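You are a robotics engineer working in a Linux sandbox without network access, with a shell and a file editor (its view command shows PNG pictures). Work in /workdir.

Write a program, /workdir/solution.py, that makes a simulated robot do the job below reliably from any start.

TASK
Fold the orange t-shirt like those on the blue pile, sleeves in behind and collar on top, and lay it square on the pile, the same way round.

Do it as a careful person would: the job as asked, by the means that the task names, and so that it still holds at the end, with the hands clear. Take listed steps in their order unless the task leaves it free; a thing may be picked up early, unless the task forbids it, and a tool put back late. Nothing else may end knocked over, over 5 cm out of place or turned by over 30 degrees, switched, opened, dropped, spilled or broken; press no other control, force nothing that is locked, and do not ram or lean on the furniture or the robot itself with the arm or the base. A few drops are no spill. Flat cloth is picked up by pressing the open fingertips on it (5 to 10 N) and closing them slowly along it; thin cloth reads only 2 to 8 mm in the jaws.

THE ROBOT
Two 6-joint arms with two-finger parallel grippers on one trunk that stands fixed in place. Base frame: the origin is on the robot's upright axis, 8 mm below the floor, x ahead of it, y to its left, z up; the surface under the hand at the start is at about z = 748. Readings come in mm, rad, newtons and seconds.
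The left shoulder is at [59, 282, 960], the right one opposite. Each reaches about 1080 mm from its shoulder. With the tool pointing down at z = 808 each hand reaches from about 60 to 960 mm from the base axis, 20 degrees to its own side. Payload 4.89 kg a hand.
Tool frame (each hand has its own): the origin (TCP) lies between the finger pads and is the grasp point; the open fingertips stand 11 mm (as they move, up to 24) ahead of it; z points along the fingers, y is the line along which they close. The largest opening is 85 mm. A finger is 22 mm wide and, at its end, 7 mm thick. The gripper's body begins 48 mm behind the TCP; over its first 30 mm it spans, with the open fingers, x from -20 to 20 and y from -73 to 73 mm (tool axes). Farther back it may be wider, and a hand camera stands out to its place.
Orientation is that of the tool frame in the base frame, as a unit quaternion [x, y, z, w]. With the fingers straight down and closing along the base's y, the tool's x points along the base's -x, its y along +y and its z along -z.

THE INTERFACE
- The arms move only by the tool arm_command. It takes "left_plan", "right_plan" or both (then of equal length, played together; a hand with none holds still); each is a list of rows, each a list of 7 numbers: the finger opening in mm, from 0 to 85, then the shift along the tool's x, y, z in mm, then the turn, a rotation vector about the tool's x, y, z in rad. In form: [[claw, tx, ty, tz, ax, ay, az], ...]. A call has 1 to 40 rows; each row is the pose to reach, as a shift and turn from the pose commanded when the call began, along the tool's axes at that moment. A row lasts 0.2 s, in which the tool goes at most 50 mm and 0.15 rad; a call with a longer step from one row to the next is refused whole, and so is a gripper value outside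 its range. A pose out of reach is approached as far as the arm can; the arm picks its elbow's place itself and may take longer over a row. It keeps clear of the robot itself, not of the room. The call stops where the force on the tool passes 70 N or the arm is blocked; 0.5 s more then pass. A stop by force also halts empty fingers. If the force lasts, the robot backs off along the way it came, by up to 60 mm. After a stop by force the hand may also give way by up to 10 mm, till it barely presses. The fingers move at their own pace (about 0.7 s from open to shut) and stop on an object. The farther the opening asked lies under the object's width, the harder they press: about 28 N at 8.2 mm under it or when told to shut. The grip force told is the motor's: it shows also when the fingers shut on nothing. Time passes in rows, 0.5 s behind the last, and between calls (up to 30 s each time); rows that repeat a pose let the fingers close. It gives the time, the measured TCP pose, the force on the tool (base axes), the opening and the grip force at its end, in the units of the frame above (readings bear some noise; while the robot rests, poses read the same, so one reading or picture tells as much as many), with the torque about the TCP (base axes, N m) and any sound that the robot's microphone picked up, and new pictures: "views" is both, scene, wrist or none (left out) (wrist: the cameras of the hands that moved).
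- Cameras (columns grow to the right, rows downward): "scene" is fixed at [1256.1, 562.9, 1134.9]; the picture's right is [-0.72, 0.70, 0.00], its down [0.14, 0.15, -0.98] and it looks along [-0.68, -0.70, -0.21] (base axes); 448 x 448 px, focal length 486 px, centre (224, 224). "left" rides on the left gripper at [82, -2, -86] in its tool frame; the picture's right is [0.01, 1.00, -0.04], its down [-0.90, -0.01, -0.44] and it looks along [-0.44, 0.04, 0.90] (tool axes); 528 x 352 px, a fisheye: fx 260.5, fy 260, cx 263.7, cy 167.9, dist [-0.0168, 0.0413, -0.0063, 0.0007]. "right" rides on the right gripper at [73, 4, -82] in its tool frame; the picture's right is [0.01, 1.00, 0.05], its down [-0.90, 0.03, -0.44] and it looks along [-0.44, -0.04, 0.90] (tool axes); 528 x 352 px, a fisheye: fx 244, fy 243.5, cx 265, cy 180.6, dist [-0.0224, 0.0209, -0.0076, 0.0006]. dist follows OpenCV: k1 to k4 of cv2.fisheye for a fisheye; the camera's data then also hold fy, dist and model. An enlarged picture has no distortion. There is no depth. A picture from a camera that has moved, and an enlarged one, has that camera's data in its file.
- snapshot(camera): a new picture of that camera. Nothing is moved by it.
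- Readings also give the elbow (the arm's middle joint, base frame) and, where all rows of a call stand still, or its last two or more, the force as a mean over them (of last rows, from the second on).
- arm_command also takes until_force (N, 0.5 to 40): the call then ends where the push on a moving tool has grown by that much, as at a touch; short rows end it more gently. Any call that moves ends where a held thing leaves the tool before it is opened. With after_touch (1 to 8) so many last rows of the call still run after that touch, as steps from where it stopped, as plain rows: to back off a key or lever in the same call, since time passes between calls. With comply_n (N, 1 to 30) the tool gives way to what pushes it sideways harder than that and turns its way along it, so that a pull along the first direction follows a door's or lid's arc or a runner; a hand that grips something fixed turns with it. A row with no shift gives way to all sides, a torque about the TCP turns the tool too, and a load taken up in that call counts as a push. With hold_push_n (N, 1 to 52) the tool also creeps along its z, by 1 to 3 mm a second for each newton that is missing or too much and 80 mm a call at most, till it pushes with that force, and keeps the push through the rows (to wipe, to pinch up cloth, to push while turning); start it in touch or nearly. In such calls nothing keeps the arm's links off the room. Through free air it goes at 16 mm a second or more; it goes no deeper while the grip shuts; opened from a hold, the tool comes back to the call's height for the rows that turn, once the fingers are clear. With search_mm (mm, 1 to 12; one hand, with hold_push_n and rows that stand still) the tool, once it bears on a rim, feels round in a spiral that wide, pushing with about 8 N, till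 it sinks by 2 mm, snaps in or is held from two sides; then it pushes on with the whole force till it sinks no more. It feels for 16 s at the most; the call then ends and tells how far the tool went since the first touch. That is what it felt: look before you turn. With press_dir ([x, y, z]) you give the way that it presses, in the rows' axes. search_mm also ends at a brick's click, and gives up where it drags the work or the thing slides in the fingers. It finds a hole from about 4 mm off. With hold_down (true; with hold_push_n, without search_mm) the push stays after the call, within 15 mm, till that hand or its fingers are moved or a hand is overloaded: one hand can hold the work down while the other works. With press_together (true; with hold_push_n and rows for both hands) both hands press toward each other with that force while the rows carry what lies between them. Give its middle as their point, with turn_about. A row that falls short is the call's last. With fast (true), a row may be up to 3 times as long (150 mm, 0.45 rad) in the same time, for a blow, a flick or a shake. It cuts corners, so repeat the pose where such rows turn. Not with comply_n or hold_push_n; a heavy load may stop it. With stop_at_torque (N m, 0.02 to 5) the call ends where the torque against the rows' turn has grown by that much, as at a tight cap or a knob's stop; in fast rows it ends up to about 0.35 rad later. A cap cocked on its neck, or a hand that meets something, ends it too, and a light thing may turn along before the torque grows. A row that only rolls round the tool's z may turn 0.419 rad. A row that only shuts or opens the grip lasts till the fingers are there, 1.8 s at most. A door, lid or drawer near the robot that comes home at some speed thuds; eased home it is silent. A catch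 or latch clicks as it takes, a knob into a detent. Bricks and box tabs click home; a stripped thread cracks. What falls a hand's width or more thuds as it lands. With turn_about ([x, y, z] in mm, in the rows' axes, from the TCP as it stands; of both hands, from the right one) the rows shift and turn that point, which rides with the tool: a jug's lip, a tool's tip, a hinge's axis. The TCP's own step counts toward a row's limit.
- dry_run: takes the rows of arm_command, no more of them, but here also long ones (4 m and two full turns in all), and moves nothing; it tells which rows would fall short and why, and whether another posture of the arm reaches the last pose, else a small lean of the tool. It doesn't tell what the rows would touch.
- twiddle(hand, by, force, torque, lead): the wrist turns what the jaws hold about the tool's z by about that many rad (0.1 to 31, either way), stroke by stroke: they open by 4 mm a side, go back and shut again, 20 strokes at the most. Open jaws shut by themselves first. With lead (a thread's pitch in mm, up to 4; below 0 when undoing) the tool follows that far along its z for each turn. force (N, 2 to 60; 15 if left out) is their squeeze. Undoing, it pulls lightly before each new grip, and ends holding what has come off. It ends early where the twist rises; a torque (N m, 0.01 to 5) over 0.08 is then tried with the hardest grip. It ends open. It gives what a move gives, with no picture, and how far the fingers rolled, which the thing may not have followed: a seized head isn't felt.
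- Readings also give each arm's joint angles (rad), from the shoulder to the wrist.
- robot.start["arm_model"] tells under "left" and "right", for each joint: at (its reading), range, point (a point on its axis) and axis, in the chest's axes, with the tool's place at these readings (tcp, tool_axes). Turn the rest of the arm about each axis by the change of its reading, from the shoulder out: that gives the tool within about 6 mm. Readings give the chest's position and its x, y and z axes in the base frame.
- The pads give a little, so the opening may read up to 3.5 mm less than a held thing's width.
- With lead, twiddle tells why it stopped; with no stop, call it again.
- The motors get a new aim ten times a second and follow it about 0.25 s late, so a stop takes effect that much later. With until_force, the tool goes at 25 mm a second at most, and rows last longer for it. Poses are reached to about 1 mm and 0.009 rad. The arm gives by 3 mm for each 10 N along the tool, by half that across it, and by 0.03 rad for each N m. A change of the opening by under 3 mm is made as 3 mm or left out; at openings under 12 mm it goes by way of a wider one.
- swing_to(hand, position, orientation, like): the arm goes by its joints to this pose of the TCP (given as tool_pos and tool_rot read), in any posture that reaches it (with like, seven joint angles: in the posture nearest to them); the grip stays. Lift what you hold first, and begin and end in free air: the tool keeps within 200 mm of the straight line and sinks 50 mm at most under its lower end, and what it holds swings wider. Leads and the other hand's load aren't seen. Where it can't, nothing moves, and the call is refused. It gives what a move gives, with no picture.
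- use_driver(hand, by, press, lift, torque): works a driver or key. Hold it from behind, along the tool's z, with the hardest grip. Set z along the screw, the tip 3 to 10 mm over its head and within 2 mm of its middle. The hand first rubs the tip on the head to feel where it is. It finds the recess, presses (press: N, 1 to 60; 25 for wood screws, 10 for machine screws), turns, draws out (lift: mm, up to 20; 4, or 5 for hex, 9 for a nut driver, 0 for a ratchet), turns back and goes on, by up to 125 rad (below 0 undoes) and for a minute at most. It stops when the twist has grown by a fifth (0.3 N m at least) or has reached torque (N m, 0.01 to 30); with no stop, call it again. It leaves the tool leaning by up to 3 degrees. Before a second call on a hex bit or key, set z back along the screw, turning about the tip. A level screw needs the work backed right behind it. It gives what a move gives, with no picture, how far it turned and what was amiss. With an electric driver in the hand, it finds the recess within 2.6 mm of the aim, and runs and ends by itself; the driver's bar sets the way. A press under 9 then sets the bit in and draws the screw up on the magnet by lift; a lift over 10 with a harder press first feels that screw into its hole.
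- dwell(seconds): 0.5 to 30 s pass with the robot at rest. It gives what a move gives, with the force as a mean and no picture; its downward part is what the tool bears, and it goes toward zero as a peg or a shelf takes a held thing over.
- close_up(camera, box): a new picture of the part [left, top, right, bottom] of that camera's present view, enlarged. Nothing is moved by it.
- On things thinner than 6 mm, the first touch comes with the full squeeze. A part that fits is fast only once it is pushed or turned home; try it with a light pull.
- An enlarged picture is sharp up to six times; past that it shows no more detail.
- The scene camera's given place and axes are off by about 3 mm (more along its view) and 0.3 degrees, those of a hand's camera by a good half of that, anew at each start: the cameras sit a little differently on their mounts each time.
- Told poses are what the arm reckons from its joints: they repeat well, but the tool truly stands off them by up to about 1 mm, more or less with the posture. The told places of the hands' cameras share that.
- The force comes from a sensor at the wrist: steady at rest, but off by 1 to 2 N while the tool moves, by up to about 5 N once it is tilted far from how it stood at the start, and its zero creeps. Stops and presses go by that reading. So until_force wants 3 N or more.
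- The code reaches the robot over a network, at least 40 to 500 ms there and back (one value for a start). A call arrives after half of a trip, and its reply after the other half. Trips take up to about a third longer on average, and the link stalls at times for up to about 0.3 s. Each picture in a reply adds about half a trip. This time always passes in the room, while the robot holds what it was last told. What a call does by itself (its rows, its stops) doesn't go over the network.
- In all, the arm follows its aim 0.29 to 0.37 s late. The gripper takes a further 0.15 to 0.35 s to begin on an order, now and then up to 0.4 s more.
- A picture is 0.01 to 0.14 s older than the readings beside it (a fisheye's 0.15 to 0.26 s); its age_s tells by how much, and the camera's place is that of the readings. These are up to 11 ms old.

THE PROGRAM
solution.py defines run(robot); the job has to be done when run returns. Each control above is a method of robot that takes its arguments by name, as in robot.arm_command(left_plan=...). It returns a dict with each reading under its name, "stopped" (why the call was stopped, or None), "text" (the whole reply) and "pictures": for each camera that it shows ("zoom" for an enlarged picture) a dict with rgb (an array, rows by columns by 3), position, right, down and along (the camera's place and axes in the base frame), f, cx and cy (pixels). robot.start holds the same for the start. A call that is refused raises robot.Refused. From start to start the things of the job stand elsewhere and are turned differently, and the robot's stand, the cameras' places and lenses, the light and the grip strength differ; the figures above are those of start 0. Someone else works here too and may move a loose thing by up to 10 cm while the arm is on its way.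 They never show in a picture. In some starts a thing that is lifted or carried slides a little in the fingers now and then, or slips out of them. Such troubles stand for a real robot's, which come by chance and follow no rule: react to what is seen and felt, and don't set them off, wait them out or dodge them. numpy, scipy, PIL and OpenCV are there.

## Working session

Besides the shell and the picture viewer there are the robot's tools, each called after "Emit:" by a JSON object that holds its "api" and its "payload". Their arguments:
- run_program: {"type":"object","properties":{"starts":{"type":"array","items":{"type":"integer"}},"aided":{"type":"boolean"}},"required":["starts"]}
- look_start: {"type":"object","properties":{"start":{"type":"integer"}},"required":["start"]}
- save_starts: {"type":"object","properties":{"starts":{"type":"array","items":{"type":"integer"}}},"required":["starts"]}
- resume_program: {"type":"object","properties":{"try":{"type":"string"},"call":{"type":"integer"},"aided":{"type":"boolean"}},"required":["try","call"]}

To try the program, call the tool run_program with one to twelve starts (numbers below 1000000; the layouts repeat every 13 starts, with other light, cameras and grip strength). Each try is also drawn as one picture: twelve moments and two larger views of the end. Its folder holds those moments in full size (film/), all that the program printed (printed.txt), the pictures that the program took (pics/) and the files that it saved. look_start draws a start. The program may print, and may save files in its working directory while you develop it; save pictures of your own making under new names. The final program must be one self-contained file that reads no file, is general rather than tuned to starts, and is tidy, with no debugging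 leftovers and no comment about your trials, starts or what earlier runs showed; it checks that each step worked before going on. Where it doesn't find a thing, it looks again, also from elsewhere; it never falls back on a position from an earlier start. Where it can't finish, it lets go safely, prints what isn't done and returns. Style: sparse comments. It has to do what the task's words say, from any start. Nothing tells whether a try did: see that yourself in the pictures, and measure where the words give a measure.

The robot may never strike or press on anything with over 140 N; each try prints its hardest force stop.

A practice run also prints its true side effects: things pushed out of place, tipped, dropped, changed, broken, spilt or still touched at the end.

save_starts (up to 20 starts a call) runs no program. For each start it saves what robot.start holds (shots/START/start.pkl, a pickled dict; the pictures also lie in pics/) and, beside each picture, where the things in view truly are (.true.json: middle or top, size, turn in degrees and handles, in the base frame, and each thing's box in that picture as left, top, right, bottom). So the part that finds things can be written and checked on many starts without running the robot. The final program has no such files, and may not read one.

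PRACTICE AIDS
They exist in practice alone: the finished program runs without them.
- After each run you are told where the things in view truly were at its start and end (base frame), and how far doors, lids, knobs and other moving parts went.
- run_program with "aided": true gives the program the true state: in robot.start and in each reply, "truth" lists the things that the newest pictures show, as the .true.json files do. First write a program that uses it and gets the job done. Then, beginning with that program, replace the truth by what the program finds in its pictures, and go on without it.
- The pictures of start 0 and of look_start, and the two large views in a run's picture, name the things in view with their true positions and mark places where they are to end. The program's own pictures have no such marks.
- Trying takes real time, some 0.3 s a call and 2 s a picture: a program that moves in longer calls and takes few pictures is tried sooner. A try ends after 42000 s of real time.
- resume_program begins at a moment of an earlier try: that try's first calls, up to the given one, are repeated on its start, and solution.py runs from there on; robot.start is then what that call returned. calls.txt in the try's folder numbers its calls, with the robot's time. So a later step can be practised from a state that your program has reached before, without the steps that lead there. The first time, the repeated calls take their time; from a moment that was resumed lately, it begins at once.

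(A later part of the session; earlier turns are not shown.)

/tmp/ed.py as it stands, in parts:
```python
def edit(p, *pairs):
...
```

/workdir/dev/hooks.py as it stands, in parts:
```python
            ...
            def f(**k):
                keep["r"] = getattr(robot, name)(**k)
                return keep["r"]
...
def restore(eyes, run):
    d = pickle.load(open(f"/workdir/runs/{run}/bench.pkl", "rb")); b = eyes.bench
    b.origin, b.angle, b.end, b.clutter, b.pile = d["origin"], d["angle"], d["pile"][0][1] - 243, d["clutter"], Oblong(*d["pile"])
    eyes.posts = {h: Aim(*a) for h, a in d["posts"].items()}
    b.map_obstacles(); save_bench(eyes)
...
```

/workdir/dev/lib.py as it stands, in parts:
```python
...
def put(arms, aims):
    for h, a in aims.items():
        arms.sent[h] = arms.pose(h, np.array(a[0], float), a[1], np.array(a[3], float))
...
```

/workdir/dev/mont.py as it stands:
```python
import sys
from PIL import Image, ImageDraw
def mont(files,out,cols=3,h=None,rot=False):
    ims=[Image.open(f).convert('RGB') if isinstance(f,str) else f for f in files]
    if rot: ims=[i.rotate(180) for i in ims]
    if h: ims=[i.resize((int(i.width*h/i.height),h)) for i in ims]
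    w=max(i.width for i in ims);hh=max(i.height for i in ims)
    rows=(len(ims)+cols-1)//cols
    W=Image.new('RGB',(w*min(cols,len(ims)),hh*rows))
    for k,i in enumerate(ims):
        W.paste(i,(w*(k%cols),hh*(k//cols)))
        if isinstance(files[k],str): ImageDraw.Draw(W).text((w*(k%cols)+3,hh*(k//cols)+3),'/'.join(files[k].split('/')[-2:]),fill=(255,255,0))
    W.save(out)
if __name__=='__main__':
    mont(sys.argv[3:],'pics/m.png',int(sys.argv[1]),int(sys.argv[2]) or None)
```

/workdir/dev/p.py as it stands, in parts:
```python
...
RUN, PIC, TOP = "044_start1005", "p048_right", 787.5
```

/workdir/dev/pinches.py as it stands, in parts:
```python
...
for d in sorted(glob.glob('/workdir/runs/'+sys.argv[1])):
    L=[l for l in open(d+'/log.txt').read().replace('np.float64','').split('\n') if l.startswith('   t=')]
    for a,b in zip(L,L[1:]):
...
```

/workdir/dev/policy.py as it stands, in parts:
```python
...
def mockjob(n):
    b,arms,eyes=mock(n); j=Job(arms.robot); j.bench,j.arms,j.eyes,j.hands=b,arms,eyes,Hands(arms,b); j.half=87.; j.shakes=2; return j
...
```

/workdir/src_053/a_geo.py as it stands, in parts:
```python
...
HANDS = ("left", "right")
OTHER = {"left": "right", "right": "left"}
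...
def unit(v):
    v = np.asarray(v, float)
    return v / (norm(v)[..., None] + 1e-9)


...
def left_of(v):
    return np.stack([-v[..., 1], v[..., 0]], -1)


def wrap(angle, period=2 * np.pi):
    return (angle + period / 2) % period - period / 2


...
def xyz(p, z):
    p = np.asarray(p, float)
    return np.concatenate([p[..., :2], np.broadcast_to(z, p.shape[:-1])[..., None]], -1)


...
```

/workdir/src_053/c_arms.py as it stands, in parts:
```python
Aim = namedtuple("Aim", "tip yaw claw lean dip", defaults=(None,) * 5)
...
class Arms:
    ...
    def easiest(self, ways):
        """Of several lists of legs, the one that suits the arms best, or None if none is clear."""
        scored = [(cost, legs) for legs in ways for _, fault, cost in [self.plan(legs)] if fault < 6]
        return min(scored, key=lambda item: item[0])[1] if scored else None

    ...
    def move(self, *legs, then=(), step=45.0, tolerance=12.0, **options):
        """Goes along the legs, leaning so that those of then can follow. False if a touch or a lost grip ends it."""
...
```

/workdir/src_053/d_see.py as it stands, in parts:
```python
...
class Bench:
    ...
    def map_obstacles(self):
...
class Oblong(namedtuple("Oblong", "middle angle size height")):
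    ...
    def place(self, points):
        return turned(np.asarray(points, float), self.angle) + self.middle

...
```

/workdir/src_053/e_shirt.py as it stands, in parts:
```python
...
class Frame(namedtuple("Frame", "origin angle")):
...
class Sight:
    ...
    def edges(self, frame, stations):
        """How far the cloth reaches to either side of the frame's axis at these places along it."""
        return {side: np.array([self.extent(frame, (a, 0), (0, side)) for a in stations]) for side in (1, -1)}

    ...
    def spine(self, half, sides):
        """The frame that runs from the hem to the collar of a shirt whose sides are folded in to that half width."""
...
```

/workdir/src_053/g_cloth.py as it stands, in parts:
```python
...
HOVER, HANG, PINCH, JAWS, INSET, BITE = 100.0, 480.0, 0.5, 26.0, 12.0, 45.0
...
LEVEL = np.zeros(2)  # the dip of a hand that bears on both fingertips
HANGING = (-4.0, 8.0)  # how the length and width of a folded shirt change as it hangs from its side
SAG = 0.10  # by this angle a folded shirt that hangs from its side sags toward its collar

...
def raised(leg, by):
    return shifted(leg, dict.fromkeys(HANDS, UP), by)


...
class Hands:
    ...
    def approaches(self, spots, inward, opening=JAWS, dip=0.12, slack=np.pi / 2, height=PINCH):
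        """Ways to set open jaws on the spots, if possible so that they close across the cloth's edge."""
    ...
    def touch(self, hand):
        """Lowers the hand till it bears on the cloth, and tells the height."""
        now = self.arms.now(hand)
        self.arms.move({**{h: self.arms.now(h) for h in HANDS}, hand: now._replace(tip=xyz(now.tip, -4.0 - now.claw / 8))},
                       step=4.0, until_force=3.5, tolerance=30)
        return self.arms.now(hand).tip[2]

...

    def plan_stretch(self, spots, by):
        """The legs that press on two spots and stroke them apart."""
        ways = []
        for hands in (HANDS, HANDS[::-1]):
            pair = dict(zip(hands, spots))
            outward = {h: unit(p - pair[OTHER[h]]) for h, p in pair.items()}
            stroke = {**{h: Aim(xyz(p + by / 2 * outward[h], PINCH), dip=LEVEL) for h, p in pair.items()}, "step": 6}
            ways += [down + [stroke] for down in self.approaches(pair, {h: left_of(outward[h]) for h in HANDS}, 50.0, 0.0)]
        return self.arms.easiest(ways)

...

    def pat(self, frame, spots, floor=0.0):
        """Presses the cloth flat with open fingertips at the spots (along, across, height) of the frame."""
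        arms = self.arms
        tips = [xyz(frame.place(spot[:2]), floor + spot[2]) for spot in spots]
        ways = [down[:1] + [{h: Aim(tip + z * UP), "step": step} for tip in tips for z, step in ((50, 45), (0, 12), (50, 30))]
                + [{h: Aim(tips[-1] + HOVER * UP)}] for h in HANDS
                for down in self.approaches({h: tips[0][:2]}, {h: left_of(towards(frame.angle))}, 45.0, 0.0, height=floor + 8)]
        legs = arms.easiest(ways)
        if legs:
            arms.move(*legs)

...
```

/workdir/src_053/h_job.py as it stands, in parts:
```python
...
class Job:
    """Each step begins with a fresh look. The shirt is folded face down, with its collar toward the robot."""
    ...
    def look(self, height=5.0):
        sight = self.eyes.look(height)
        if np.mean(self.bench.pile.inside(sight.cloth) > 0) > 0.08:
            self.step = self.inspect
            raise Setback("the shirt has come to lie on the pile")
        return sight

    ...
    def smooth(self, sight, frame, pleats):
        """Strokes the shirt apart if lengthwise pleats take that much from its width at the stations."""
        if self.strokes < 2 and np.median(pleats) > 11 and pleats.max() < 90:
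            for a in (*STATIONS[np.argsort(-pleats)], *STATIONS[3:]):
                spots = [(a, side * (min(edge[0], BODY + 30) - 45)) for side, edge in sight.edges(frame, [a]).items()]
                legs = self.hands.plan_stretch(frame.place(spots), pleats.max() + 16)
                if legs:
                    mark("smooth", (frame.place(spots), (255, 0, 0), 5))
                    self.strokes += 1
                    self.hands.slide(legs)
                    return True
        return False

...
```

```bash
cd /workdir; cat dev/sleeves2.py; cat dev/looks.py; ls runs | tail -45; ls runs/051_start2013 | head -50; sed -n 68,84p runs/051_start2013/calls.txt | cut -c1-160
```

```text
exec(open('/workdir/dev/lib.py').read())
I=lambda x:np.round(x).astype(int).tolist()
rows=[]
for d in [d for p in sys.argv[1].split(',') for d in sorted(glob.glob('/workdir/runs/'+p))]:
    L=open(d+'/log.txt').read().split('\n'); b,_=setup(d.split('/')[-1]); atts=[]; s=[]; nxt=False
    for l in L:
        if l.startswith('LOOK'):
            cur=int(l.split()[1])
            if nxt: atts.append(s[-3:]+[cur]); s=[]; nxt=False
        if l.startswith('MARK side'): s.append(cur)
        if l.startswith('MARK half'): s.append(cur); nxt=True
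    def K(n):
        K=load(f"{d}/look{n:03d}.pkl"); return K['truth'],Sight(Grid(K["low"], K["low"] + np.array(K["mask"].shape) - 0.5, 1.0), K["mask"])
    for k,a in enumerate(atts):
        if len(a)<4: continue
        t,s=K(a[0]); f=s.spine(91,[]); m=load(f"{d}/mark{a[1]:03d}.pkl")[0][-1][0]; top='R' if m[1,1]>m[0,1] else 'L'
        t2,s2=K(a[3]); pk=s2.oblong(b.pile.angle)
        if pk.size[0]>300: continue
        for i,side,nm in ((2,1,'R'),(3,-1,'L')):
            p=f.own(t[i,:2])*[1,side]; e=s.edges(f,range(-90,-171,-20))[side]
            rows.append((d[14:]+f':{k}',nm,nm==top,I(p),round(t[i,2]),I(e),I(-side*pk.own(t2[i,:2])[1]),a))
pickle.dump(rows,open('/tmp/sl.pkl','wb'))
# usage: looks.py cols px 'runpat' [first last]  -> pics/m.png  (each look: picture, outline, fit, truth, marks)
exec(open("/workdir/dev/lib.py").read())
import os
def get(f):
    L = pickle.load(open(f, "rb")); d = os.path.dirname(f)
    grid = Grid(L["low"], L["low"] + np.array(L["mask"].shape) - 0.5, 1.0)
    return L, Sight(grid, L["mask"]), [load(glob.glob(f"{d}/p{L['n'] - k:03d}_*")[0]) for k in (0, 1, 2)]
def tile(f, px, extra=None):
    L, s, ds = get(f)
    b = Bench(); b.origin, b.angle = ds[0]["origin"], ds[0]["angle"]
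    c = (s.outline.max(0) + s.outline.min(0)) / 2; r = max(np.ptp(s.outline, axis=0).max() / 2 + 30, 170)
    g = Grid(c - r, c + r, 1.0)
    rgb, seen = b.from_above(ds[0]["pic"], g, 5.0)
    rgb = np.where(seen[..., None], rgb, b.from_above(ds[2]["pic"], g, 5.0)[0])
    items = [(s.outline[::2], (255, 0, 255), 1)]
    label = f"{f.split('/')[-2]} {L['n']} t={L['t']:.0f} A={s.area / 1000:.0f} c={c.round().astype(int).tolist()}"
    m = f.replace("look", "mark")
    if extra:
        it, tx = extra(L, s, f); items += it; label += "\n" + tx
    elif os.path.exists(m):
        it, tx = pickle.load(open(m, "rb")); items += it; label += "\n" + tx
    if L["truth"] is not None: items.append((L["truth"], (0, 0, 255), 4, "HhSsN"))
    return draw(rgb, g, items, label, px)
if __name__ == "__main__":
    fs = []
    sl = slice(*[None if a == "-" else int(a) for a in sys.argv[4:6]]) if len(sys.argv) > 4 else slice(None)
    for pat in sys.argv[3].split(","):
        for d in sorted(glob.glob("/workdir/runs/" + pat), key=lambda d: int(d.split("start")[-1])):
            fs += sorted(glob.glob(d + "/look*.pkl"))[sl]
    mont([tile(f, int(sys.argv[2])) for f in fs], "/workdir/pics/m.png", int(sys.argv[1]))
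050_start185
050_start186
050_start187
050_start188
050_start189
050_start190
050_start191
050_start194
050_start196
051_start2002
051_start2003
051_start2004
051_start2005
051_start2006
051_start2007
051_start2008
051_start2009
051_start2010
051_start2011
051_start2012
051_start2013
052_start197
052_start198
052_start200
052_start2006
052_start2008
052_start2012
052_start2013
052_start202
052_start204
052_start207
052_start208
052_start209
053_start210
053_start211
053_start212
053_start213
053_start214
053_start215
053_start217
053_start218
053_start219
053_start220
053_start221
053_start222
bench.pkl
calls.txt
film
film.png
look012.pkl
look016.pkl
look020.pkl
look024.pkl
look028.pkl
look032.pkl
look038.pkl
look043.pkl
p001_left.pkl
p002_right.pkl
p003_left.pkl
p004_right.pkl
p005_left.pkl
p006_right.pkl
p007_right.pkl
p008_right.pkl
p009_left.pkl
p010_right.pkl
p011_left_z.pkl
p012_right_z.pkl
p013_left.pkl
p014_right.pkl
p015_left_z.pkl
p016_right_z.pkl
p017_left.pkl
p018_right.pkl
p019_left_z.pkl
p020_right_z.pkl
p021_left.pkl
p022_right.pkl
p023_left_z.pkl
p024_right_z.pkl
p025_left.pkl
p026_right.pkl
p027_left_z.pkl
p028_right_z.pkl
p029_left.pkl
p030_right.pkl
p031_left_z.pkl
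p032_right_z.pkl
p033_left.pkl
p034_right.pkl
p035_left.pkl
p036_right.pkl
p037_left_z.pkl
p038_right_z.pkl
68 178.2 s arm_command
69 179.2 s arm_command
70 181.3 s arm_command
71 185.3 s arm_command
72 185.5 s snapshot
73 185.8 s snapshot
74 189.4 s dwell
75 189.6 s close_up
76 189.9 s close_up
77 198.6 s arm_command
78 200.3 s arm_command
79 202.8 s arm_command
80 205.0 s arm_command
81 206.6 s arm_command
82 208.5 s arm_command
83 214.3 s arm_command
84 214.5 s snapshot
```

```bash
cd /workdir; cat dev/ideal.py; cat dev/ed.py; cat src/d_see.py | sed -n 1,200p
```

```text
import sys,os; sys.argv=['','none']
exec(open('/workdir/dev/policy.py').read())
# whole fold sequence on ideal silhouettes
for n in eval(os.environ.get("N","range(13)")):
    j=mockjob(n); j.bench.clutter=ndimage.binary_opening(j.bench.clutter,iterations=6); j.bench.map_obstacles(); st={"f":Frame(np.array([25.,j.bench.lane]),np.pi),"half":False}; out[:]=[n,j.bench.lane]; t=time.time()
    def look(*a):
        put(j.arms,j.eyes.posts); j.arms.claw=dict.fromkeys(HANDS,85.)
        lim=[s*(92 if s in j.sides else 300) for s in (-1,1)]; P=PATTERN[(PATTERN[:,1]>=lim[0])&(PATTERN[:,1]<=lim[1])]
        if st["half"]: P=np.c_[np.minimum(-460-P[:,0],-230),P[:,1]]
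        s=synth(st["f"].place(P)); s.neckline=lambda f:0; return s
    j.eyes.look=look; j.eyes.look_at_pile=lambda:None
    def slide(legs,*a):
        h=[h for h in HANDS if h in legs[1]][0]; p,q=legs[2][h],legs[-1][h]; f=st["f"]; st["f"]=Frame(q.tip[:2]+turned(f.origin-p.tip[:2],q.yaw-p.yaw),f.angle+q.yaw-p.yaw); out.append(f"{sum(h in legs[1] for h in HANDS)}h{st['f'].origin.round()}{np.degrees(wrap(st['f'].angle-np.pi)):.0f}")
    j.hands.slide=slide
    def mark(t,*a):
        if t in("side","half"): out.append(t)
    of=j.hands.fold
    def fold(legs,w,least=0,doubled=0,drift=None):
        of(legs,w,0.6); out.pop()
        if drift:
            st["half"]=True; d=(legs[-1]["left"].tip-legs[2]["left"].tip)[:2]; d=d-391*unit(d); st["f"]=st["f"]._replace(origin=st["f"].origin+d); out.append(round(norm(d)))
        return True
    def stack(legs,least):
        h=[h for h in HANDS if h in legs[1]][0]; P=j.arms.plan(legs)[0][-len(legs)+2:]; l=np.array([p[h].lean for p in P]); out.append(f"stack {l.min(0).round(1)}{l.max(0).round(1)}")
    j.hands.stack=stack
    j.hands.fold=fold; j.step=j.spread; j.inspect=lambda:None; ez=j.arms.easiest; j.arms.easiest=lambda w:(lambda r:(r is None and sys._getframe(2).f_code.co_name=="pat" and out.append("NO"),r)[1])(ez(w))
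    try:
        for k in range(10):
            j.step()
            if j.step==j.inspect: break
    except Exception as e: out.append(repr(e)+str([t.name for t in traceback.extract_tb(e.__traceback__)[1:]]))
    print(*out,round(time.time()-t))
def edit(p, *pairs):
    p='/workdir/src/'+p; s=open(p).read()
    for a,b in pairs:
        if isinstance(a,tuple):
            i=s.index(a[0]); j=s.index(a[1],i) if a[1] else len(s); s=s[:i]+b+s[j:]
        else:
            assert s.count(a)==1,(p,a,s.count(a)); s=s.replace(a,b)
    open(p,'w').write(s)


# ---------------------------------------------------------------- seeing

class Grid:
    """A raster over the bench: rows run away from the front edge (u), columns to the left (v)."""

    def __init__(self, low, high, cell):
        self.low, self.cell = np.array(low, float), cell
        self.points = np.stack(np.meshgrid(*(np.arange(a, b, cell) for a, b in zip(low, high)), indexing="ij"), -1)
        self.shape = self.points.shape[:2]

    def sample(self, image, points, order=1):
        index = (np.asarray(points)[..., :2] - self.low) / self.cell
        values = ndimage.map_coordinates(image, index.reshape(-1, 2).T, order=order, mode="nearest")
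        return values.reshape(index.shape[:-1])

    def depth(self, mask):
        """The distance inside the mask's outline, negative outside."""
        inside, outside = (cv2.distanceTransform(m.astype(np.uint8), cv2.DIST_L2, 5) for m in (mask, ~mask))
        return (np.minimum(inside, 1e3) - np.minimum(outside, 1e3)) * self.cell

    def outline(self, mask):
        """Points round the mask, 3 mm apart, counterclockwise."""
        loops = cv2.findContours(mask.astype(np.uint8), cv2.RETR_EXTERNAL, cv2.CHAIN_APPROX_NONE)[0]
        loop = max(loops, key=cv2.contourArea)[:, 0, ::-1] * self.cell + self.low
        return resample(ndimage.gaussian_filter1d(loop, 1.5, axis=0, mode="wrap"), 3.0)


def resample(loop, spacing):
    if (left_of(loop) * np.roll(loop, -1, 0)).sum() < 0:
        loop = loop[::-1]
    loop = np.vstack([loop, loop[:1]])
    way = np.r_[0, np.cumsum(norm(np.diff(loop, axis=0)))]
    at = np.linspace(0, way[-1], max(8, int(way[-1] / spacing)), endpoint=False)
    return np.stack([np.interp(at, way, c) for c in loop.T], -1)


def blur(image, sigma):
    return cv2.GaussianBlur(image.astype(np.float32), (0, 0), sigma)


def warmth(rgb):
    return (rgb[..., 0] - rgb[..., 2]) / (rgb[..., 0] + rgb[..., 2] + 12.0)


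def largest(mask):
    labels, count = ndimage.label(mask)
    if not count:
        return mask
    return ndimage.binary_fill_holes(labels == 1 + np.bincount(labels.ravel())[1:].argmax())


def patch(tint, seen, cell, share):
    """The largest patch whose tint stands out from the bench's."""
    ground = np.median(tint[seen])
    level = blur(np.where(seen, tint, ground), 22 / cell)
    core = largest(level > (ground + 2 * level.max()) / 3)
    away = ndimage.distance_transform_edt(~core) * cell
    around = seen & (away < 90) & (tint < (ground + level.max()) / 2)
    if level.max() < ground + 0.1 or not around.any():
        return np.zeros_like(seen)
    ground = np.median(tint[around])
    mask = seen & (tint > ground + share * (np.median(tint[core]) - ground))
    mask = ndimage.binary_opening(mask, iterations=2)
    return largest(ndimage.binary_propagation(core & mask, mask=mask))


class Bench:
    """The bench's frame (u from its front edge inward, v to the left, height over it) and what stands on it."""

    def __init__(self):
        self.origin, self.angle = np.array([0.0, 0.0, 748.0]), 0.0
        self.grid = Grid((-200, -760), (640, 760), 2.0)
        self.clutter = np.zeros(self.grid.shape, bool)
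        self.pile = self.end = None
        self.skyline = {}
        self.room, self.lane, self.lane_width = None, 0.0, 0.0

    def world(self, p):
        p = np.asarray(p, float)
        return xyz(turned(p[..., :2], self.angle), p[..., 2]) + self.origin

    def local(self, p):
        p = p - self.origin
        return xyz(turned(p[..., :2], -self.angle), p[..., 2])

    def from_above(self, pic, grid, height):
        """The picture laid on a level plane, and where the hand's own fingers leave that plane in view."""
        points = self.world(xyz(grid.points, height))
        px = project(pic, points).astype(np.float32)
        rows, columns = pic["rgb"].shape[:2]
        ray = points - pic["position"]
        seen = ((px > 1) & (px < [columns - 2, rows - 2])).all(-1) & (unit(ray) @ pic["along"] > 0.5)
        eye, ray = (pic["position"] - pic["tcp"]) @ pic["axes"], ray @ pic["axes"]
        _, y, z = np.moveaxis(eye + ray * (13 - eye[0]) / np.minimum(ray[..., :1], -1e-3), -1, 0)
        seen &= (z > 27 - pic["opening"] / 9) | (abs(y) > pic["opening"] / 2 + 20 + np.maximum(-5 - z, 0))
        return cv2.remap(pic["rgb"], px[..., 0], px[..., 1], cv2.INTER_LINEAR).astype(np.float32), seen

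    def map_obstacles(self):
        grid = self.grid
        labels, _ = ndimage.label(self.clutter)
        tall = np.r_[0, np.minimum(np.sqrt(np.bincount(labels.ravel())[1:]) * grid.cell * 0.8, 100)][labels]
        tall[self.pile.inside(grid.points) > -5] = self.pile.height
        self.room = -grid.depth(tall > 0)
        u, v = grid.points[:, 0, 0], grid.points[0, :, 1]
        free = np.where(abs(v) < 130, self.room[(u > 0) & (u < 420)].min(0), -1e3)
        self.lane, self.lane_width = v[free.argmax()], max(2 * free.max(), 300.0)
        for radius in np.unique(RADII):
            disc = cv2.getStructuringElement(cv2.MORPH_ELLIPSE, (int(0.8 * radius) | 1,) * 2)
            self.skyline[radius] = cv2.dilate(tall.astype(np.uint8), disc)

    def intrusion(self, balls, radii):
        """How deep the balls reach into the bench, the things on it, or the space beyond the pile."""
        u, v, z = np.moveaxis(balls, -1, 0)
        floor = np.zeros_like(z)
        if self.skyline:
            floor = np.stack([self.grid.sample(self.skyline[r], balls[..., k, :], 0) for k, r in enumerate(radii)], -1)
        depth = np.minimum(floor + 10.0 + radii - z, u + radii + 10)
        if self.end:
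            aside, before = np.sign(self.end) * (self.end - v), -55 - u
            apart = np.where((aside > 0) & (before > 0), np.hypot(aside, before), np.maximum(aside, before))
            depth = np.maximum(depth, radii - apart)
        return np.maximum(depth.max(-1), 0)


def find_edge(views, grid):
    """The bench's front edge, a long line between warm floor and grey top: its normal's angle and offset."""
    spots, slopes = [], []
    for rgb, seen in views:
        slope = -np.stack(np.gradient(blur(warmth(rgb), 1.5)), -1)
        size, way = norm(slope), unit(slope) * grid.cell
        crest = (size > 0.012) & ndimage.binary_erosion(seen, iterations=6)
        for k in (1, -1):
            crest &= size >= grid.sample(size, grid.points + k * way)
        spots.append(grid.points[crest])
        slopes.append(unit(slope[crest]))
    spots, slopes = np.vstack(spots), np.vstack(slopes)
    best = (0, 0.0, 0.0)
    for angle in np.arange(-1.2, 1.2, 0.01):
        votes, bins = np.histogram(spots[slopes @ towards(angle) > 0.95] @ towards(angle), np.arange(-100, 1100, 4))
        votes = np.convolve(votes, [1, 1, 1], "same")
        best = max(best, (votes.max(), angle, bins[votes.argmax()] + 2.0))
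    votes, angle, offset = best
    if votes * grid.cell < 400:
        return None
    for band in (12, 7):
        line = spots[(abs(spots @ towards(angle) - offset) < band) & (slopes @ towards(angle) > 0.9)]
        angle += wrap(bearing(np.linalg.eigh(np.cov(line.T))[1][:, 0]) - angle, np.pi)
        offset = line.mean(0) @ towards(angle)
    return angle, offset


def find_clutter(rgb, region, cell):
    light = np.log(blur(rgb, 1.2) + 30)
    sharp = np.sqrt(sum(g ** 2 for g in np.gradient(light, axis=(0, 1)))).max(-1)
    mask = ndimage.binary_fill_holes(ndimage.binary_closing((sharp > 0.05) & region, iterations=3))
    labels, _ = ndimage.label(mask)
    return mask & (np.bincount(labels.ravel())[labels] * cell ** 2 > 700)


class Oblong(namedtuple("Oblong", "middle angle size height")):
    """A folded shirt: angle points to its collar, size is (length, width)."""

    def own(self, points):
        return turned(points - self.middle, -self.angle)

    def place(self, points):
        return turned(np.asarray(points, float), self.angle) + self.middle

    def inside(self, points):
        return (self.size / 2 - abs(self.own(points))).min(-1)


def fit_oblong(outline, height):
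    """Squares up on the straight sides; the collar is the end with the notch."""
    sides = unit(np.roll(outline, -6, 0) - np.roll(outline, 6, 0))
    angle = np.angle(np.exp(4j * bearing(sides)).sum()) / 4
    for _ in range(3):
        off = wrap(bearing(sides) - angle, np.pi / 2)
        angle += off[abs(off) < max(0.15, np.median(abs(off)))].mean()

    def notch(a):
        p = turned(outline, -a)
        p = p - (p.max(0) + p.min(0)) / 2
        return p[:, 0].max() - p[(p[:, 0] > 0) & (abs(p[:, 1]) < 20), 0].mean()

    angle = wrap(max(angle + np.arange(4) * np.pi / 2, key=notch))
    p = turned(outline, -angle)
    return Oblong(turned((p.max(0) + p.min(0)) / 2, angle), angle, np.ptp(p, axis=0), height)
```

```bash
cd /workdir; cat dev/lib.py | head -60; cat dev/flats.py; python3 dev/looks.py 3 520 '051_start2013' 2 8
```

```text
import glob, pickle, sys
exec("".join(open(f).read() for f in sorted(glob.glob("/workdir/src/*.py"))))
class Dummy:
    def __init__(s):
        s.start = {"left_tool_pos": [653, 282, 1068], "right_tool_pos": [653, -282, 1068], "left_tool_rot": [0, 1, 0, 0], "right_tool_rot": [0, 1, 0, 0], "left_opening": 85, "right_opening": 85}
NECK = PATTERN[:, 0] > -14
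def load(f):
    d = pickle.load(open(f if f.startswith("/") else "/workdir/runs/" + f, "rb"))
    if isinstance(d, dict) and "pic" in d: d["pic"].setdefault("opening", 85.0)
    return d
def put(arms, aims):
    for h, a in aims.items():
        arms.sent[h] = arms.pose(h, np.array(a[0], float), a[1], np.array(a[3], float))
PILES = {0:(751,-605,779,-101),1:(591,-539,766,-130),2:(956,-51,774,-57),3:(846,-297,776,-77),4:(742,-498,777,-95),5:(679,-598,772,-103),6:(714,-375,773,-98),7:(834,-314,780,-82),8:(866,-331,764,-78),9:(900,49,766,-58),10:(763,-537,780,-100),11:(739,-555,761,-92),12:(745,-614,767,-99)}
sys.path.insert(0, '/workdir/dev')
from mont import mont
from PIL import Image
def draw(rgb, grid, items, label="", px=400):
    im = np.clip(rgb, 0, 255).astype(np.uint8)[::-1, ::-1].copy()
    H, W = im.shape[:2]
    def P(p):
        q = (np.asarray(p)[:2] - grid.low) / grid.cell
        return int(W - 1 - q[1]), int(H - 1 - q[0])
    for pts, col, r, *txt in items:
        for k, p in enumerate(np.atleast_2d(pts)):
            if len(p) < 2: continue
            cv2.circle(im, P(p), r, col, -1)
            if txt: cv2.putText(im, txt[0][k], (P(p)[0] + 5, P(p)[1]), 0, 0.7, col, 2)
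    s = px / max(H, W)
    im = cv2.resize(im, None, fx=s, fy=s, interpolation=cv2.INTER_AREA)
    for k, l in enumerate(label.split("\n")):
        cv2.putText(im, l, (3, 13 + 14 * k), 0, 0.45, (0, 0, 0), 3); cv2.putText(im, l, (3, 13 + 14 * k), 0, 0.45, (255, 255, 0), 1)
    return Image.fromarray(im)
def setup(run):
    d = load(run + "/bench.pkl"); b = Bench()
    b.origin, b.angle, b.end, b.clutter, b.pile = d["origin"], d["angle"], d["pile"][0][1] - 243, d["clutter"], Oblong(*d["pile"])
    b.map_obstacles(); arms = Arms(Dummy(), b); put(arms, d["posts"])
    return b, arms
def explain(arms, legs):
    pts, fault, cost = arms.plan(legs); print("fault", round(fault, 1), "cost", round(cost, 1))
    for p in pts:
        r = [arms.postures(h, p[h])[1:] for h in HANDS]
        o = max(0, -5 - arms.gaps(*[x[0].reshape(-1, 3).astype(np.float32) for x in r])[0, 0])
        if o + r[0][1] + r[1][1] > 1: print("  ", *[f"{h[0]} {p[h].tip.round()} y={p[h].yaw:.1f} {p[h].lean.round(2)} f={x[1][0]:.0f}" for h, x in zip(HANDS, r)], "ov", round(o))
BASES = {0:(-691,487,-524,-336),1:(-843,-9,-289,-641),2:(-319,479,-744,-245),3:(-437,466,-587,-360),4:(-573,465,-489,-370),5:(-664,445,-448,-367),6:(-567,316,-450,-516),7:(-485,435,-577,-400),8:(-455,503,-605,-323),9:(-331,359,-749,-370),10:(-679,418,-512,-405),11:(-538,545,-479,-293),12:(-644,523,-502,-305)}
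class Mock(Dummy):
    def arm_command(s, **k):
        r = dict(s.arms.reply, stopped=None, text="", t=0); s.rows = getattr(s, "rows", 0) + 3 + max(len(k.get(h + "_plan", [])) for h in HANDS)
        for h in HANDS:
            p, q = s.arms.sent[h]
            if h + "_plan" in k:
                row = k[h + "_plan"][-1]; p, q = p + q.apply(row[1:4]), q * Rot.from_rotvec(row[4:]); r[h + "_opening"] = max(row[0], 3)
            r[h + "_tool_pos"], r[h + "_tool_rot"], r[h + "_ft_force"] = p, q.as_quat(), [0, 0, 0]
        return r
def mock(n):
    fs = [f for f in sorted(glob.glob("/workdir/runs/*/bench.pkl")) if int(f.split("start")[1].split("/")[0]) % 13 == n]
    if fs: b, _ = setup(fs[-1].split("/")[-2])
    else:
        l, r = np.array(BASES[n], float).reshape(2, 2); b = Bench(); b.angle = np.pi / 2 - bearing(l - r)
        b.origin = xyz(BASE["left"][:2] - turned(l, b.angle), 748.0); b.pile = Oblong(np.array([195., -380]), 0.0, np.array([221., 183]), 40.0); b.end = -623.
exec(open('/workdir/dev/lib.py').read())
ims=[]
for pat in sys.argv[1].split(','):
  for d in sorted(glob.glob('/workdir/runs/'+pat)):
    for f in sorted(glob.glob(d+'/look*.pkl')):
        try: items,text=pickle.load(open(f.replace('look','mark'),'rb'))
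        except Exception: continue
        if not text.startswith('m=') or float(text[2:6])<0.3: continue
        s,L=relook(f); fr=s.fit(PATTERN)
        if abs(wrap(fr.angle-np.pi))>0.8: continue
        e=s.edges(fr,[-135,-215,-290,-365,-410])
        g=Grid(s.middle-270,s.middle+270,1.0); im=np.stack([s.grid.sample(s.views[1][0][...,c],g.points) for c in range(3)],-1)
        ims.append(draw(im,g,[(fr.place(PATTERN),(0,255,0),1)],f"{d[23:]} {L['n']} "+text.replace('0.','.').replace('=','')+"\n"+" ".join(str(int(x)) for x in e[1]+e[-1]),250))
W=Image.new('RGB',(1750,250*((len(ims)+6)//7)))
for k,i in enumerate(ims): W.paste(i,(250*(k%7),250*(k//7)))
W.save('/workdir/pics/m.png')
```

View /workdir/pics/m.png

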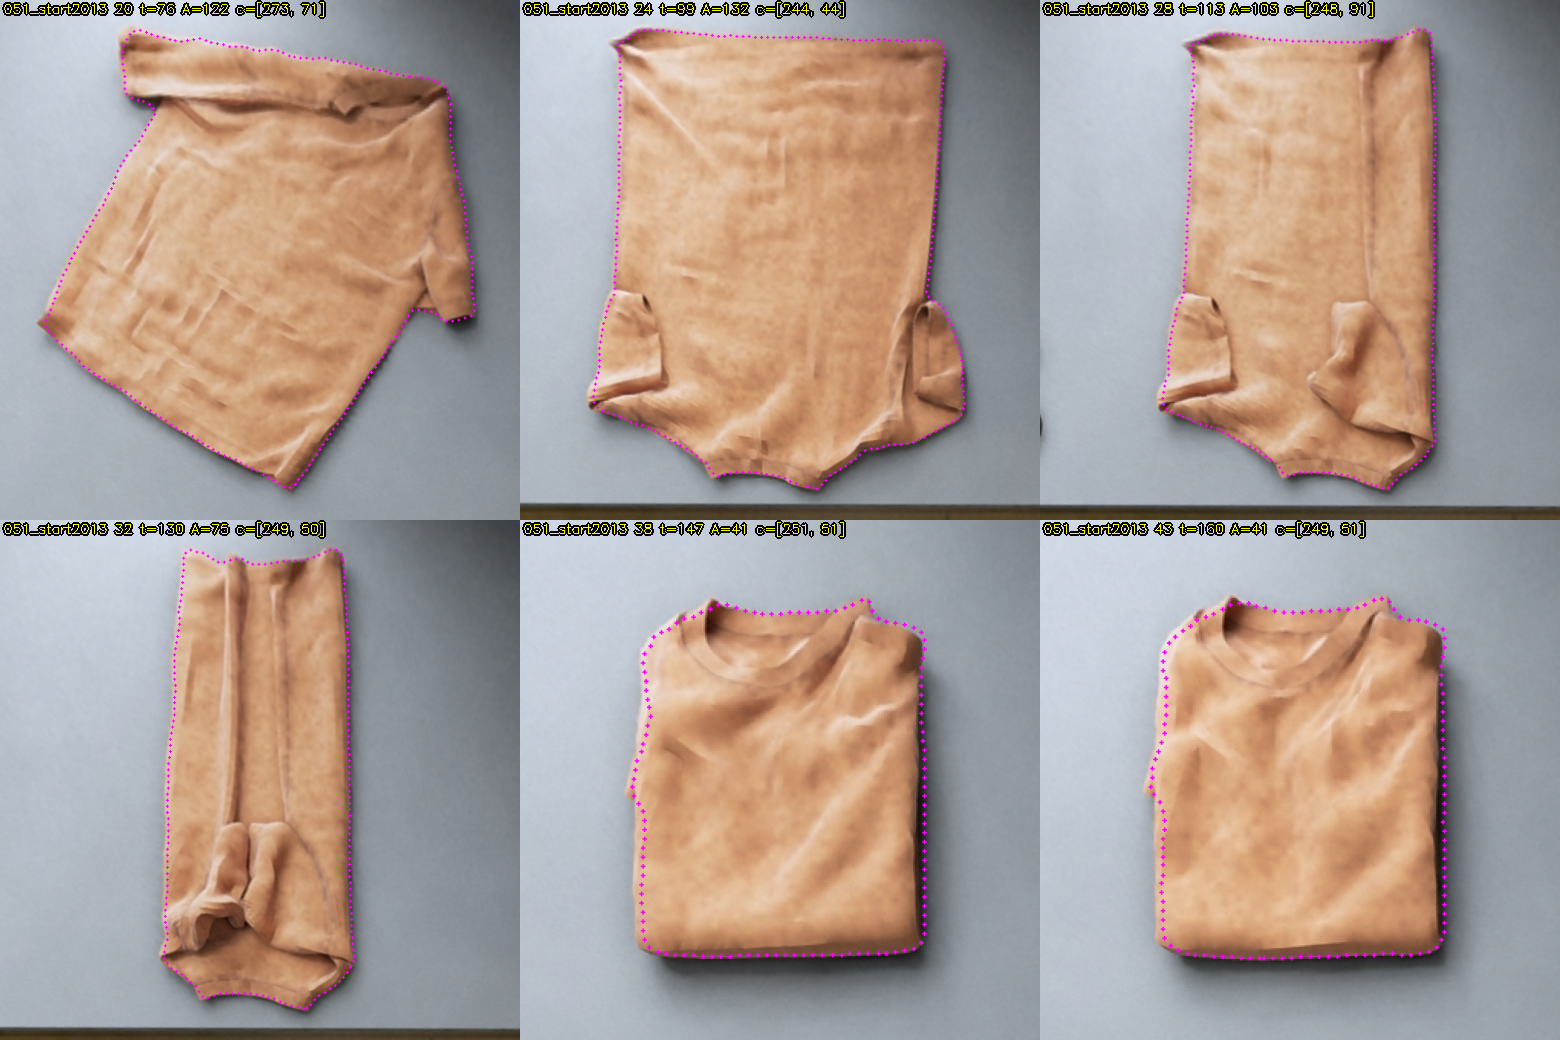

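```bash
cd /workdir; nproc; cat dev/repinch.py | head -30; cd dev; python3 - <<'E'
from ed import edit
edit('g_cloth.py',
(('    def plan_stretch','    def pat('),'''    def plan_stretch(self, spots, lengths):
        """The legs that press on two spots and stroke them apart by these lengths."""
        ways = []
        for hands in (HANDS, HANDS[::-1]):
            pair = dict(zip(hands, spots))
            outward = {h: unit(p - pair[OTHER[h]]) for h, p in pair.items()}
            stroke = {h: Aim(xyz(pair[h] + by * outward[h], PINCH), dip=LEVEL) for h, by in zip(hands, lengths)}
            ways += [down + [{**stroke, "step": 6 + np.ptp(lengths) / 30}]
                     for down in self.approaches(pair, {h: left_of(outward[h]) for h in HANDS}, 50.0, 0.0)]
        return self.arms.easiest(ways)

    def slide(self, legs, thickness=0.0):
        """Plays the planned strokes. If one hand stays and pins the cloth, the other only brushes over it."""
        arms = self.arms
        hands = [h for h in HANDS if h in legs[1]]
        pins = [h for h in hands if len(hands) == 2 and np.allclose(legs[2][h].tip, legs[-1][h].tip)]
        arms.move(legs[0], raised(legs[1], thickness), then=legs[2:])
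        heights = {h: self.touch(h) + (BRUSH if OTHER[h] in pins else -2.0) for h in hands}
        arms.move(*({**leg, **{h: leg[h]._replace(tip=xyz(leg[h].tip, heights[h])) for h in hands}} for leg in legs[2:]),
                  {h: Aim(xyz(legs[-1][h].tip, HOVER + 20)) for h in hands})

'''),
('SAG = 0.10','BRUSH = 2.3\nSAG = 0.10'))
edit('h_job.py',
('frame.place(spots), pleats.max() + 16)','frame.place(spots), [pleats.max() / 2 + 8] * 2)'))
E
cat > t13.py <<'E'

def run(robot):
    job = Job(robot); restore(job.eyes, RUN); job.half = job.bench.pile.size[1] / 2 - 1
    for k in range(3):
        sight = job.look(); frame = sight.spine(job.half, [])
        e = {s: v.mean() for s, v in sight.edges(frame, range(-90, -171, -20)).items()}
        print(e)
        if k == 2: break
        for side in (1, -1):
            if e[side] < 212:
                b = np.clip(2 * e[side] - 265, 60, 125)
                legs = job.hands.plan_stretch(frame.place([(-115, side * (b - 150)), (-127, side * b)]), [0, 250 - b])
                print(side, b, legs is not None)
                if legs: job.hands.slide(legs)
E
echo 'RUN = "051_start2013"' > p.py; cd ..; ./mk.sh dev/p.py dev/t13.py
cat > /tmp/b.py <<'E'
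import sys,os; sys.argv=['','none']
exec(open('/workdir/dev/policy.py').read())
for n in range(13):
    j=mockjob(n); j.bench.clutter=ndimage.binary_opening(j.bench.clutter,iterations=6); j.bench.map_obstacles(); f=Frame(np.array([25.,j.bench.lane]),np.pi); put(j.arms,j.eyes.posts); r=[]
    for side in (1,-1):
      for b in (70,125):
        for gap,end in ((150,250),(190,250),(190,225)):
            legs=j.hands.plan_stretch(f.place([(-115, side * (b - gap)), (-127, side * b)]), [0, end - b])
            if legs: break
        r.append((gap,end,[round(wrap(legs[2][h].yaw-np.pi/2,np.pi),1) for h in HANDS if not np.allclose(legs[2][h].tip,legs[-1][h].tip)][0]) if legs else None)
    print(n,j.bench.lane,*r)
E
time python3 /tmp/b.py 2>&1 | sed 's/np.float64//g'
```

```text
2
import glob,re,sys
for d in [d for p in sys.argv[1].split(',') for d in sorted(glob.glob('/workdir/runs/'+p))]:
    L=open(d+'/log.txt').read().split('\n')
    for k,l in enumerate(L):
        if not l.startswith('MARK half'): continue
        os_=[]
        for m in L[k+1:k+14]:
            if m.startswith('MARK drift'):
                nx=[x for x in L[k+1:] if re.match(r'MARK \[\d+\. \d+\.\]',x)]
                if len(os_)>3 or abs(float(m.strip(']').split()[-1]))>17: print(d[14:],[f"{a}/{b}" for a,b in os_[1:] if float(a)<20 and float(b)<20],m[11:],nx and nx[0][5:])
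                break
            if m.startswith('LOOK'): break
            o=re.findall(r' o=(\S+)',m)
            if len(o)==2: os_.append(o)
1843 solution.py
0 52.0 (150, 250, (0.1)) (150, 250, (0.1)) (150, 250, (-0.1)) (150, 250, (-0.1))
1 20.0 (150, 250, (0.1)) (150, 250, (0.1)) (190, 225, (-0.5)) (150, 250, (-0.5))
2 52.0 (150, 250, (0.1)) (150, 250, (0.1)) (150, 250, (-0.1)) (150, 250, (-0.1))
3 36.0 (150, 250, (0.1)) (150, 250, (0.1)) (150, 250, (-0.1)) (150, 250, (-0.1))
4 48.0 (150, 250, (0.1)) (150, 250, (0.1)) (150, 250, (-0.1)) (150, 250, (-0.1))
5 -30.0 (150, 250, (0.1)) (150, 250, (0.1)) (150, 250, (-0.1)) (150, 250, (-0.1))
6 12.0 (150, 250, (0.1)) (150, 250, (0.1)) (150, 250, (-0.1)) (150, 250, (-0.1))
7 -4.0 (150, 250, (0.1)) (150, 250, (0.1)) (150, 250, (-0.1)) (150, 250, (-0.1))
8 58.0 (150, 250, (0.1)) (150, 250, (0.1)) (150, 250, (-0.1)) (150, 250, (-0.1))
9 42.0 (150, 250, (-0.3)) (150, 250, (-0.3)) (150, 250, (-0.1)) (150, 250, (-0.1))
10 72.0 (150, 250, (0.1)) (150, 250, (0.1)) (150, 250, (-0.1)) (150, 250, (-0.1))
11 50.0 (150, 250, (0.1)) (150, 250, (0.1)) (150, 250, (-0.1)) (150, 250, (-0.1))
12 -28.0 (150, 250, (0.1)) (150, 250, (0.1)) (150, 250, (-0.1)) (150, 250, (-0.1))
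real	0m34.316s
user	1m5.178s
sys	0m0.262s
```

Emit:
{"api": "resume_program", "payload": {"try": "051_start2013", "call": 76, "aided": true}}

```text
start 2013: the program ran to its end; ended at 273 s after 34 calls; force stops 0; side effects: none; picture: runs/054_start2013/film.png
truly, at the start (base frame, mm): orange t-shirt middle [828.0, -228.0, 756.0], its own corners (two of the hem, then the upper outer ends) [[847.0, -231.0, 731.0], [801.0, -182.0, 732.0], [772.0, -152.0, 736.0], [909.0, -286.0, 731.0]], the middle of its top edge [802.0, -116.0, 732.0], 24% lying open; shade ring middle [672.0, 166.0, 739.0], turned 30.0 degrees; shade ring middle [749.0, 166.0, 739.0], turned 0.0 degrees; enamel shade middle [738.0, 314.0, 743.0], turned -4.0 degrees; folded blue t-shirt middle [739.0, -555.0, 761.0], turned -92.0 degrees; shade ring middle [878.0, 218.0, 739.0], turned -39.0 degrees; folded blue t-shirt middle [750.0, -563.0, 740.0], turned -95.0 degrees; enamel shade middle [695.0, 473.0, 743.0], turned -17.0 degrees
truly, at the end (base frame, mm): orange t-shirt middle [625.0, -75.0, 751.0], its own corners (two of the hem, then the upper outer ends) [[698.0, -54.0, 741.0], [656.0, -178.0, 734.0], [591.0, -6.0, 778.0], [678.0, 8.0, 731.0]], the middle of its top edge [603.0, -24.0, 734.0], 27% lying open
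{1: np.float64(183.1), -1: np.float64(168.3)}
1 101.19999999999999 True
-1 71.60000000000002 True
{1: np.float64(-0.5), -1: np.float64(-0.5)}
1 60.0 True
-1 60.0 True
{1: np.float64(-0.5), -1: np.float64(-0.5)}
```

```bash
cd /workdir; cut -c1-230 runs/054_start2013/log.txt | head -24; python3 dev/looks.py 3 420 '054_start2013'
```

```text
BENCH [ 563.7 -202.1  730.7] -0.06154675096430973 Oblong(middle=array([ 194.58835717, -342.25626827]), angle=np.float64(0.02055534246543722), size=array([216.30672696, 183.6909856 ]), height=np.float64(41.33078838530844))
   t=191.4 real=584 n=1 l: [40.0, 149.9, 530.4] y=-0.00 ln=[0.27, 0.0] e=0.4 F=[0.4, 0.2, -0.1] o=85.1 r: [40.2, -150.0, 530.1] y=0.00 ln=[0.27, -0.0] e=0.2 F=[0.5, 0.4, 0.4] o=85.1 
LOOK 4 area 133722.0 open 0.88 top 25 lane 50.0 [[447, 199, 13], [457, -104, 2], [110, -100, 22], [118, 166, 16], [33, 53, 1]]
   t=202.3 real=594 n=18 l: [140.2, 100.3, 28.5] y=-1.52 ln=[0.0, 0.0] e=1.7 F=[-0.2, 0.2, -0.1] o=50.5 r: [147.3, -50.0, 28.5] y=1.62 ln=[0.0, 0.0] e=1.3 F=[-0.2, 0.3, -0.1] o=50.5 
   t=204.9 real=602 n=10 l: [140.8, 101.9, 0.8] y=-1.52 ln=[-0.0, 0.0] e=0.0 F=[-0.4, 0.6, 1.7] o=50.5 r: [148.2, -49.3, 28.2] y=1.61 ln=[0.0, 0.0] e=0.0 F=[-0.4, 0.3, 0.2] o=50.5 
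   t=207.6 real=621 n=10 l: [140.7, 102.0, 1.1] y=-1.52 ln=[-0.0, 0.0] e=0.0 F=[0.0, 0.5, 0.7] o=50.5 r: [148.0, -49.6, -0.6] y=1.61 ln=[0.0, 0.0] e=0.0 F=[0.2, 0.5, 1.8] o=50.5 
   t=212.1 real=657 n=18 l: [138.6, 92.2, 120.5] y=-1.53 ln=[0.0, -0.02] e=8.7 F=[-0.1, -44.9, -1.2] o=50.2 r: [153.6, -191.1, 119.0] y=1.62 ln=[-0.0, 0.02] e=7.9 F=[1.2, 45.4, -0.9] o=50.2 
   t=214.8 real=675 n=7 l: [153.0, 122.7, 28.5] y=-1.68 ln=[0.0, 0.0] e=10.6 F=[0.0, 0.0, 0.0] o=50.5 r: [136.1, -26.8, 28.5] y=1.46 ln=[0.0, 0.0] e=10.5 F=[0.6, 0.0, 0.1] o=50.5 
   t=217.2 real=692 n=10 l: [154.2, 133.1, 5.3] y=-1.67 ln=[-0.01, 0.03] e=0.0 F=[-0.2, -0.1, 1.8] o=50.5 r: [138.3, -36.2, 25.2] y=1.45 ln=[0.01, -0.02] e=0.0 F=[0.5, -0.1, 0.0] o=50.5 
   t=219.7 real=713 n=9 l: [154.0, 133.2, 6.0] y=-1.67 ln=[-0.0, 0.03] e=0.0 F=[0.0, 0.0, 1.4] o=50.5 r: [138.4, -36.0, -0.6] y=1.45 ln=[0.0, -0.02] e=0.0 F=[0.5, 0.1, 2.0] o=50.5 
   t=224.8 real=765 n=21 l: [171.9, 293.6, 119.6] y=-1.67 ln=[-0.0, -0.02] e=6.8 F=[-5.7, -39.2, -0.7] o=50.5 r: [135.7, -20.8, 119.5] y=1.45 ln=[0.0, 0.02] e=6.4 F=[5.7, 39.6, -1.8] o=50.2 
   t=228.9 real=789 n=16 l: [39.3, 150.4, 527.7] y=-0.01 ln=[0.26, 0.01] e=2.3 F=[0.2, 0.3, -0.6] o=85.1 r: [41.1, -149.9, 530.9] y=0.01 ln=[0.27, -0.01] e=1.4 F=[-0.1, 0.4, -0.4] o=85.1 
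LOOK 8 area 35763.0 open 0.27 top 74 lane 48.0 [[125, 156, 10], [91, 30, 3], [15, 197, 47], [101, 217, 0], [28, 180, 3]]
   t=239.6 real=799 n=18 l: [-189.3, 227.6, 28.5] y=-1.52 ln=[0.0, 0.0] e=7.3 F=[0.2, 0.3, 0.0] o=50.5 r: [-182.1, 77.2, 28.5] y=1.62 ln=[0.0, 0.0] e=6.2 F=[0.1, 0.1, -0.3] o=50.2 
   t=242.4 real=800 n=10 l: [-189.3, 227.6, -10.2] y=-1.52 ln=[0.0, 0.0] e=7.3 F=[0.0, 0.3, 0.2] o=50.5 r: [-182.1, 77.2, 28.5] y=1.62 ln=[0.0, 0.0] e=6.2 F=[0.4, 0.2, 0.0] o=50.2 
   t=245.3 real=802 n=10 l: [-189.3, 227.6, -10.2] y=-1.52 ln=[0.0, 0.0] e=7.3 F=[-0.1, 0.3, 0.3] o=50.5 r: [-182.1, 77.2, -10.2] y=1.62 ln=[0.0, 0.0] e=6.6 F=[-0.2, 0.7, 0.0] o=50.2 
   t=250.2 real=805 n=20 l: [-189.0, 230.9, 119.4] y=-1.53 ln=[0.0, 0.01] e=3.5 F=[-0.2, 0.0, -0.1] o=50.5 r: [-173.2, -115.3, 120.7] y=1.62 ln=[-0.0, -0.46] e=2.7 F=[-0.7, 0.0, -0.3] o=50.2 
   t=253.2 real=807 n=8 l: [-178.3, 197.2, 28.5] y=-1.68 ln=[-0.01, -0.12] e=3.1 F=[0.2, 0.3, -0.2] o=50.5 r: [-195.1, 47.6, 28.5] y=1.46 ln=[-0.01, -0.12] e=3.3 F=[0.3, 0.7, -0.3] o=50.2 
   t=256.0 real=809 n=10 l: [-178.3, 197.2, -10.2] y=-1.68 ln=[-0.01, -0.12] e=3.4 F=[-0.1, 0.5, -0.3] o=50.5 r: [-195.1, 47.6, 28.5] y=1.46 ln=[-0.01, -0.12] e=3.4 F=[0.4, 0.7, -0.5] o=50.2 
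   t=258.9 real=811 n=10 l: [-178.3, 197.2, -10.2] y=-1.68 ln=[-0.01, -0.12] e=3.4 F=[0.0, 0.2, -0.4] o=50.5 r: [-195.1, 47.6, -10.2] y=1.46 ln=[-0.01, -0.12] e=3.5 F=[-0.1, 0.8, -0.6] o=50.2 
   t=263.7 real=814 n=20 l: [-156.8, 387.5, 120.3] y=-1.68 ln=[0.0, 0.0] e=1.5 F=[0.1, 0.2, -0.3] o=50.5 r: [-195.4, 46.2, 120.2] y=1.46 ln=[0.0, -0.0] e=1.6 F=[-0.3, 0.0, -0.9] o=50.2 
   t=267.8 real=816 n=16 l: [40.1, 149.8, 529.4] y=0.00 ln=[0.26, 0.0] e=0.6 F=[0.2, 0.3, -0.6] o=85.1 r: [40.2, -150.1, 530.2] y=0.00 ln=[0.27, -0.0] e=0.3 F=[-0.2, 0.2, -0.8] o=85.1 
LOOK 12 area 35875.0 open 0.27 top 74 lane 48.0 [[125, 156, 10], [91, 30, 3], [15, 197, 47], [101, 217, 0], [28, 180, 3]]
```

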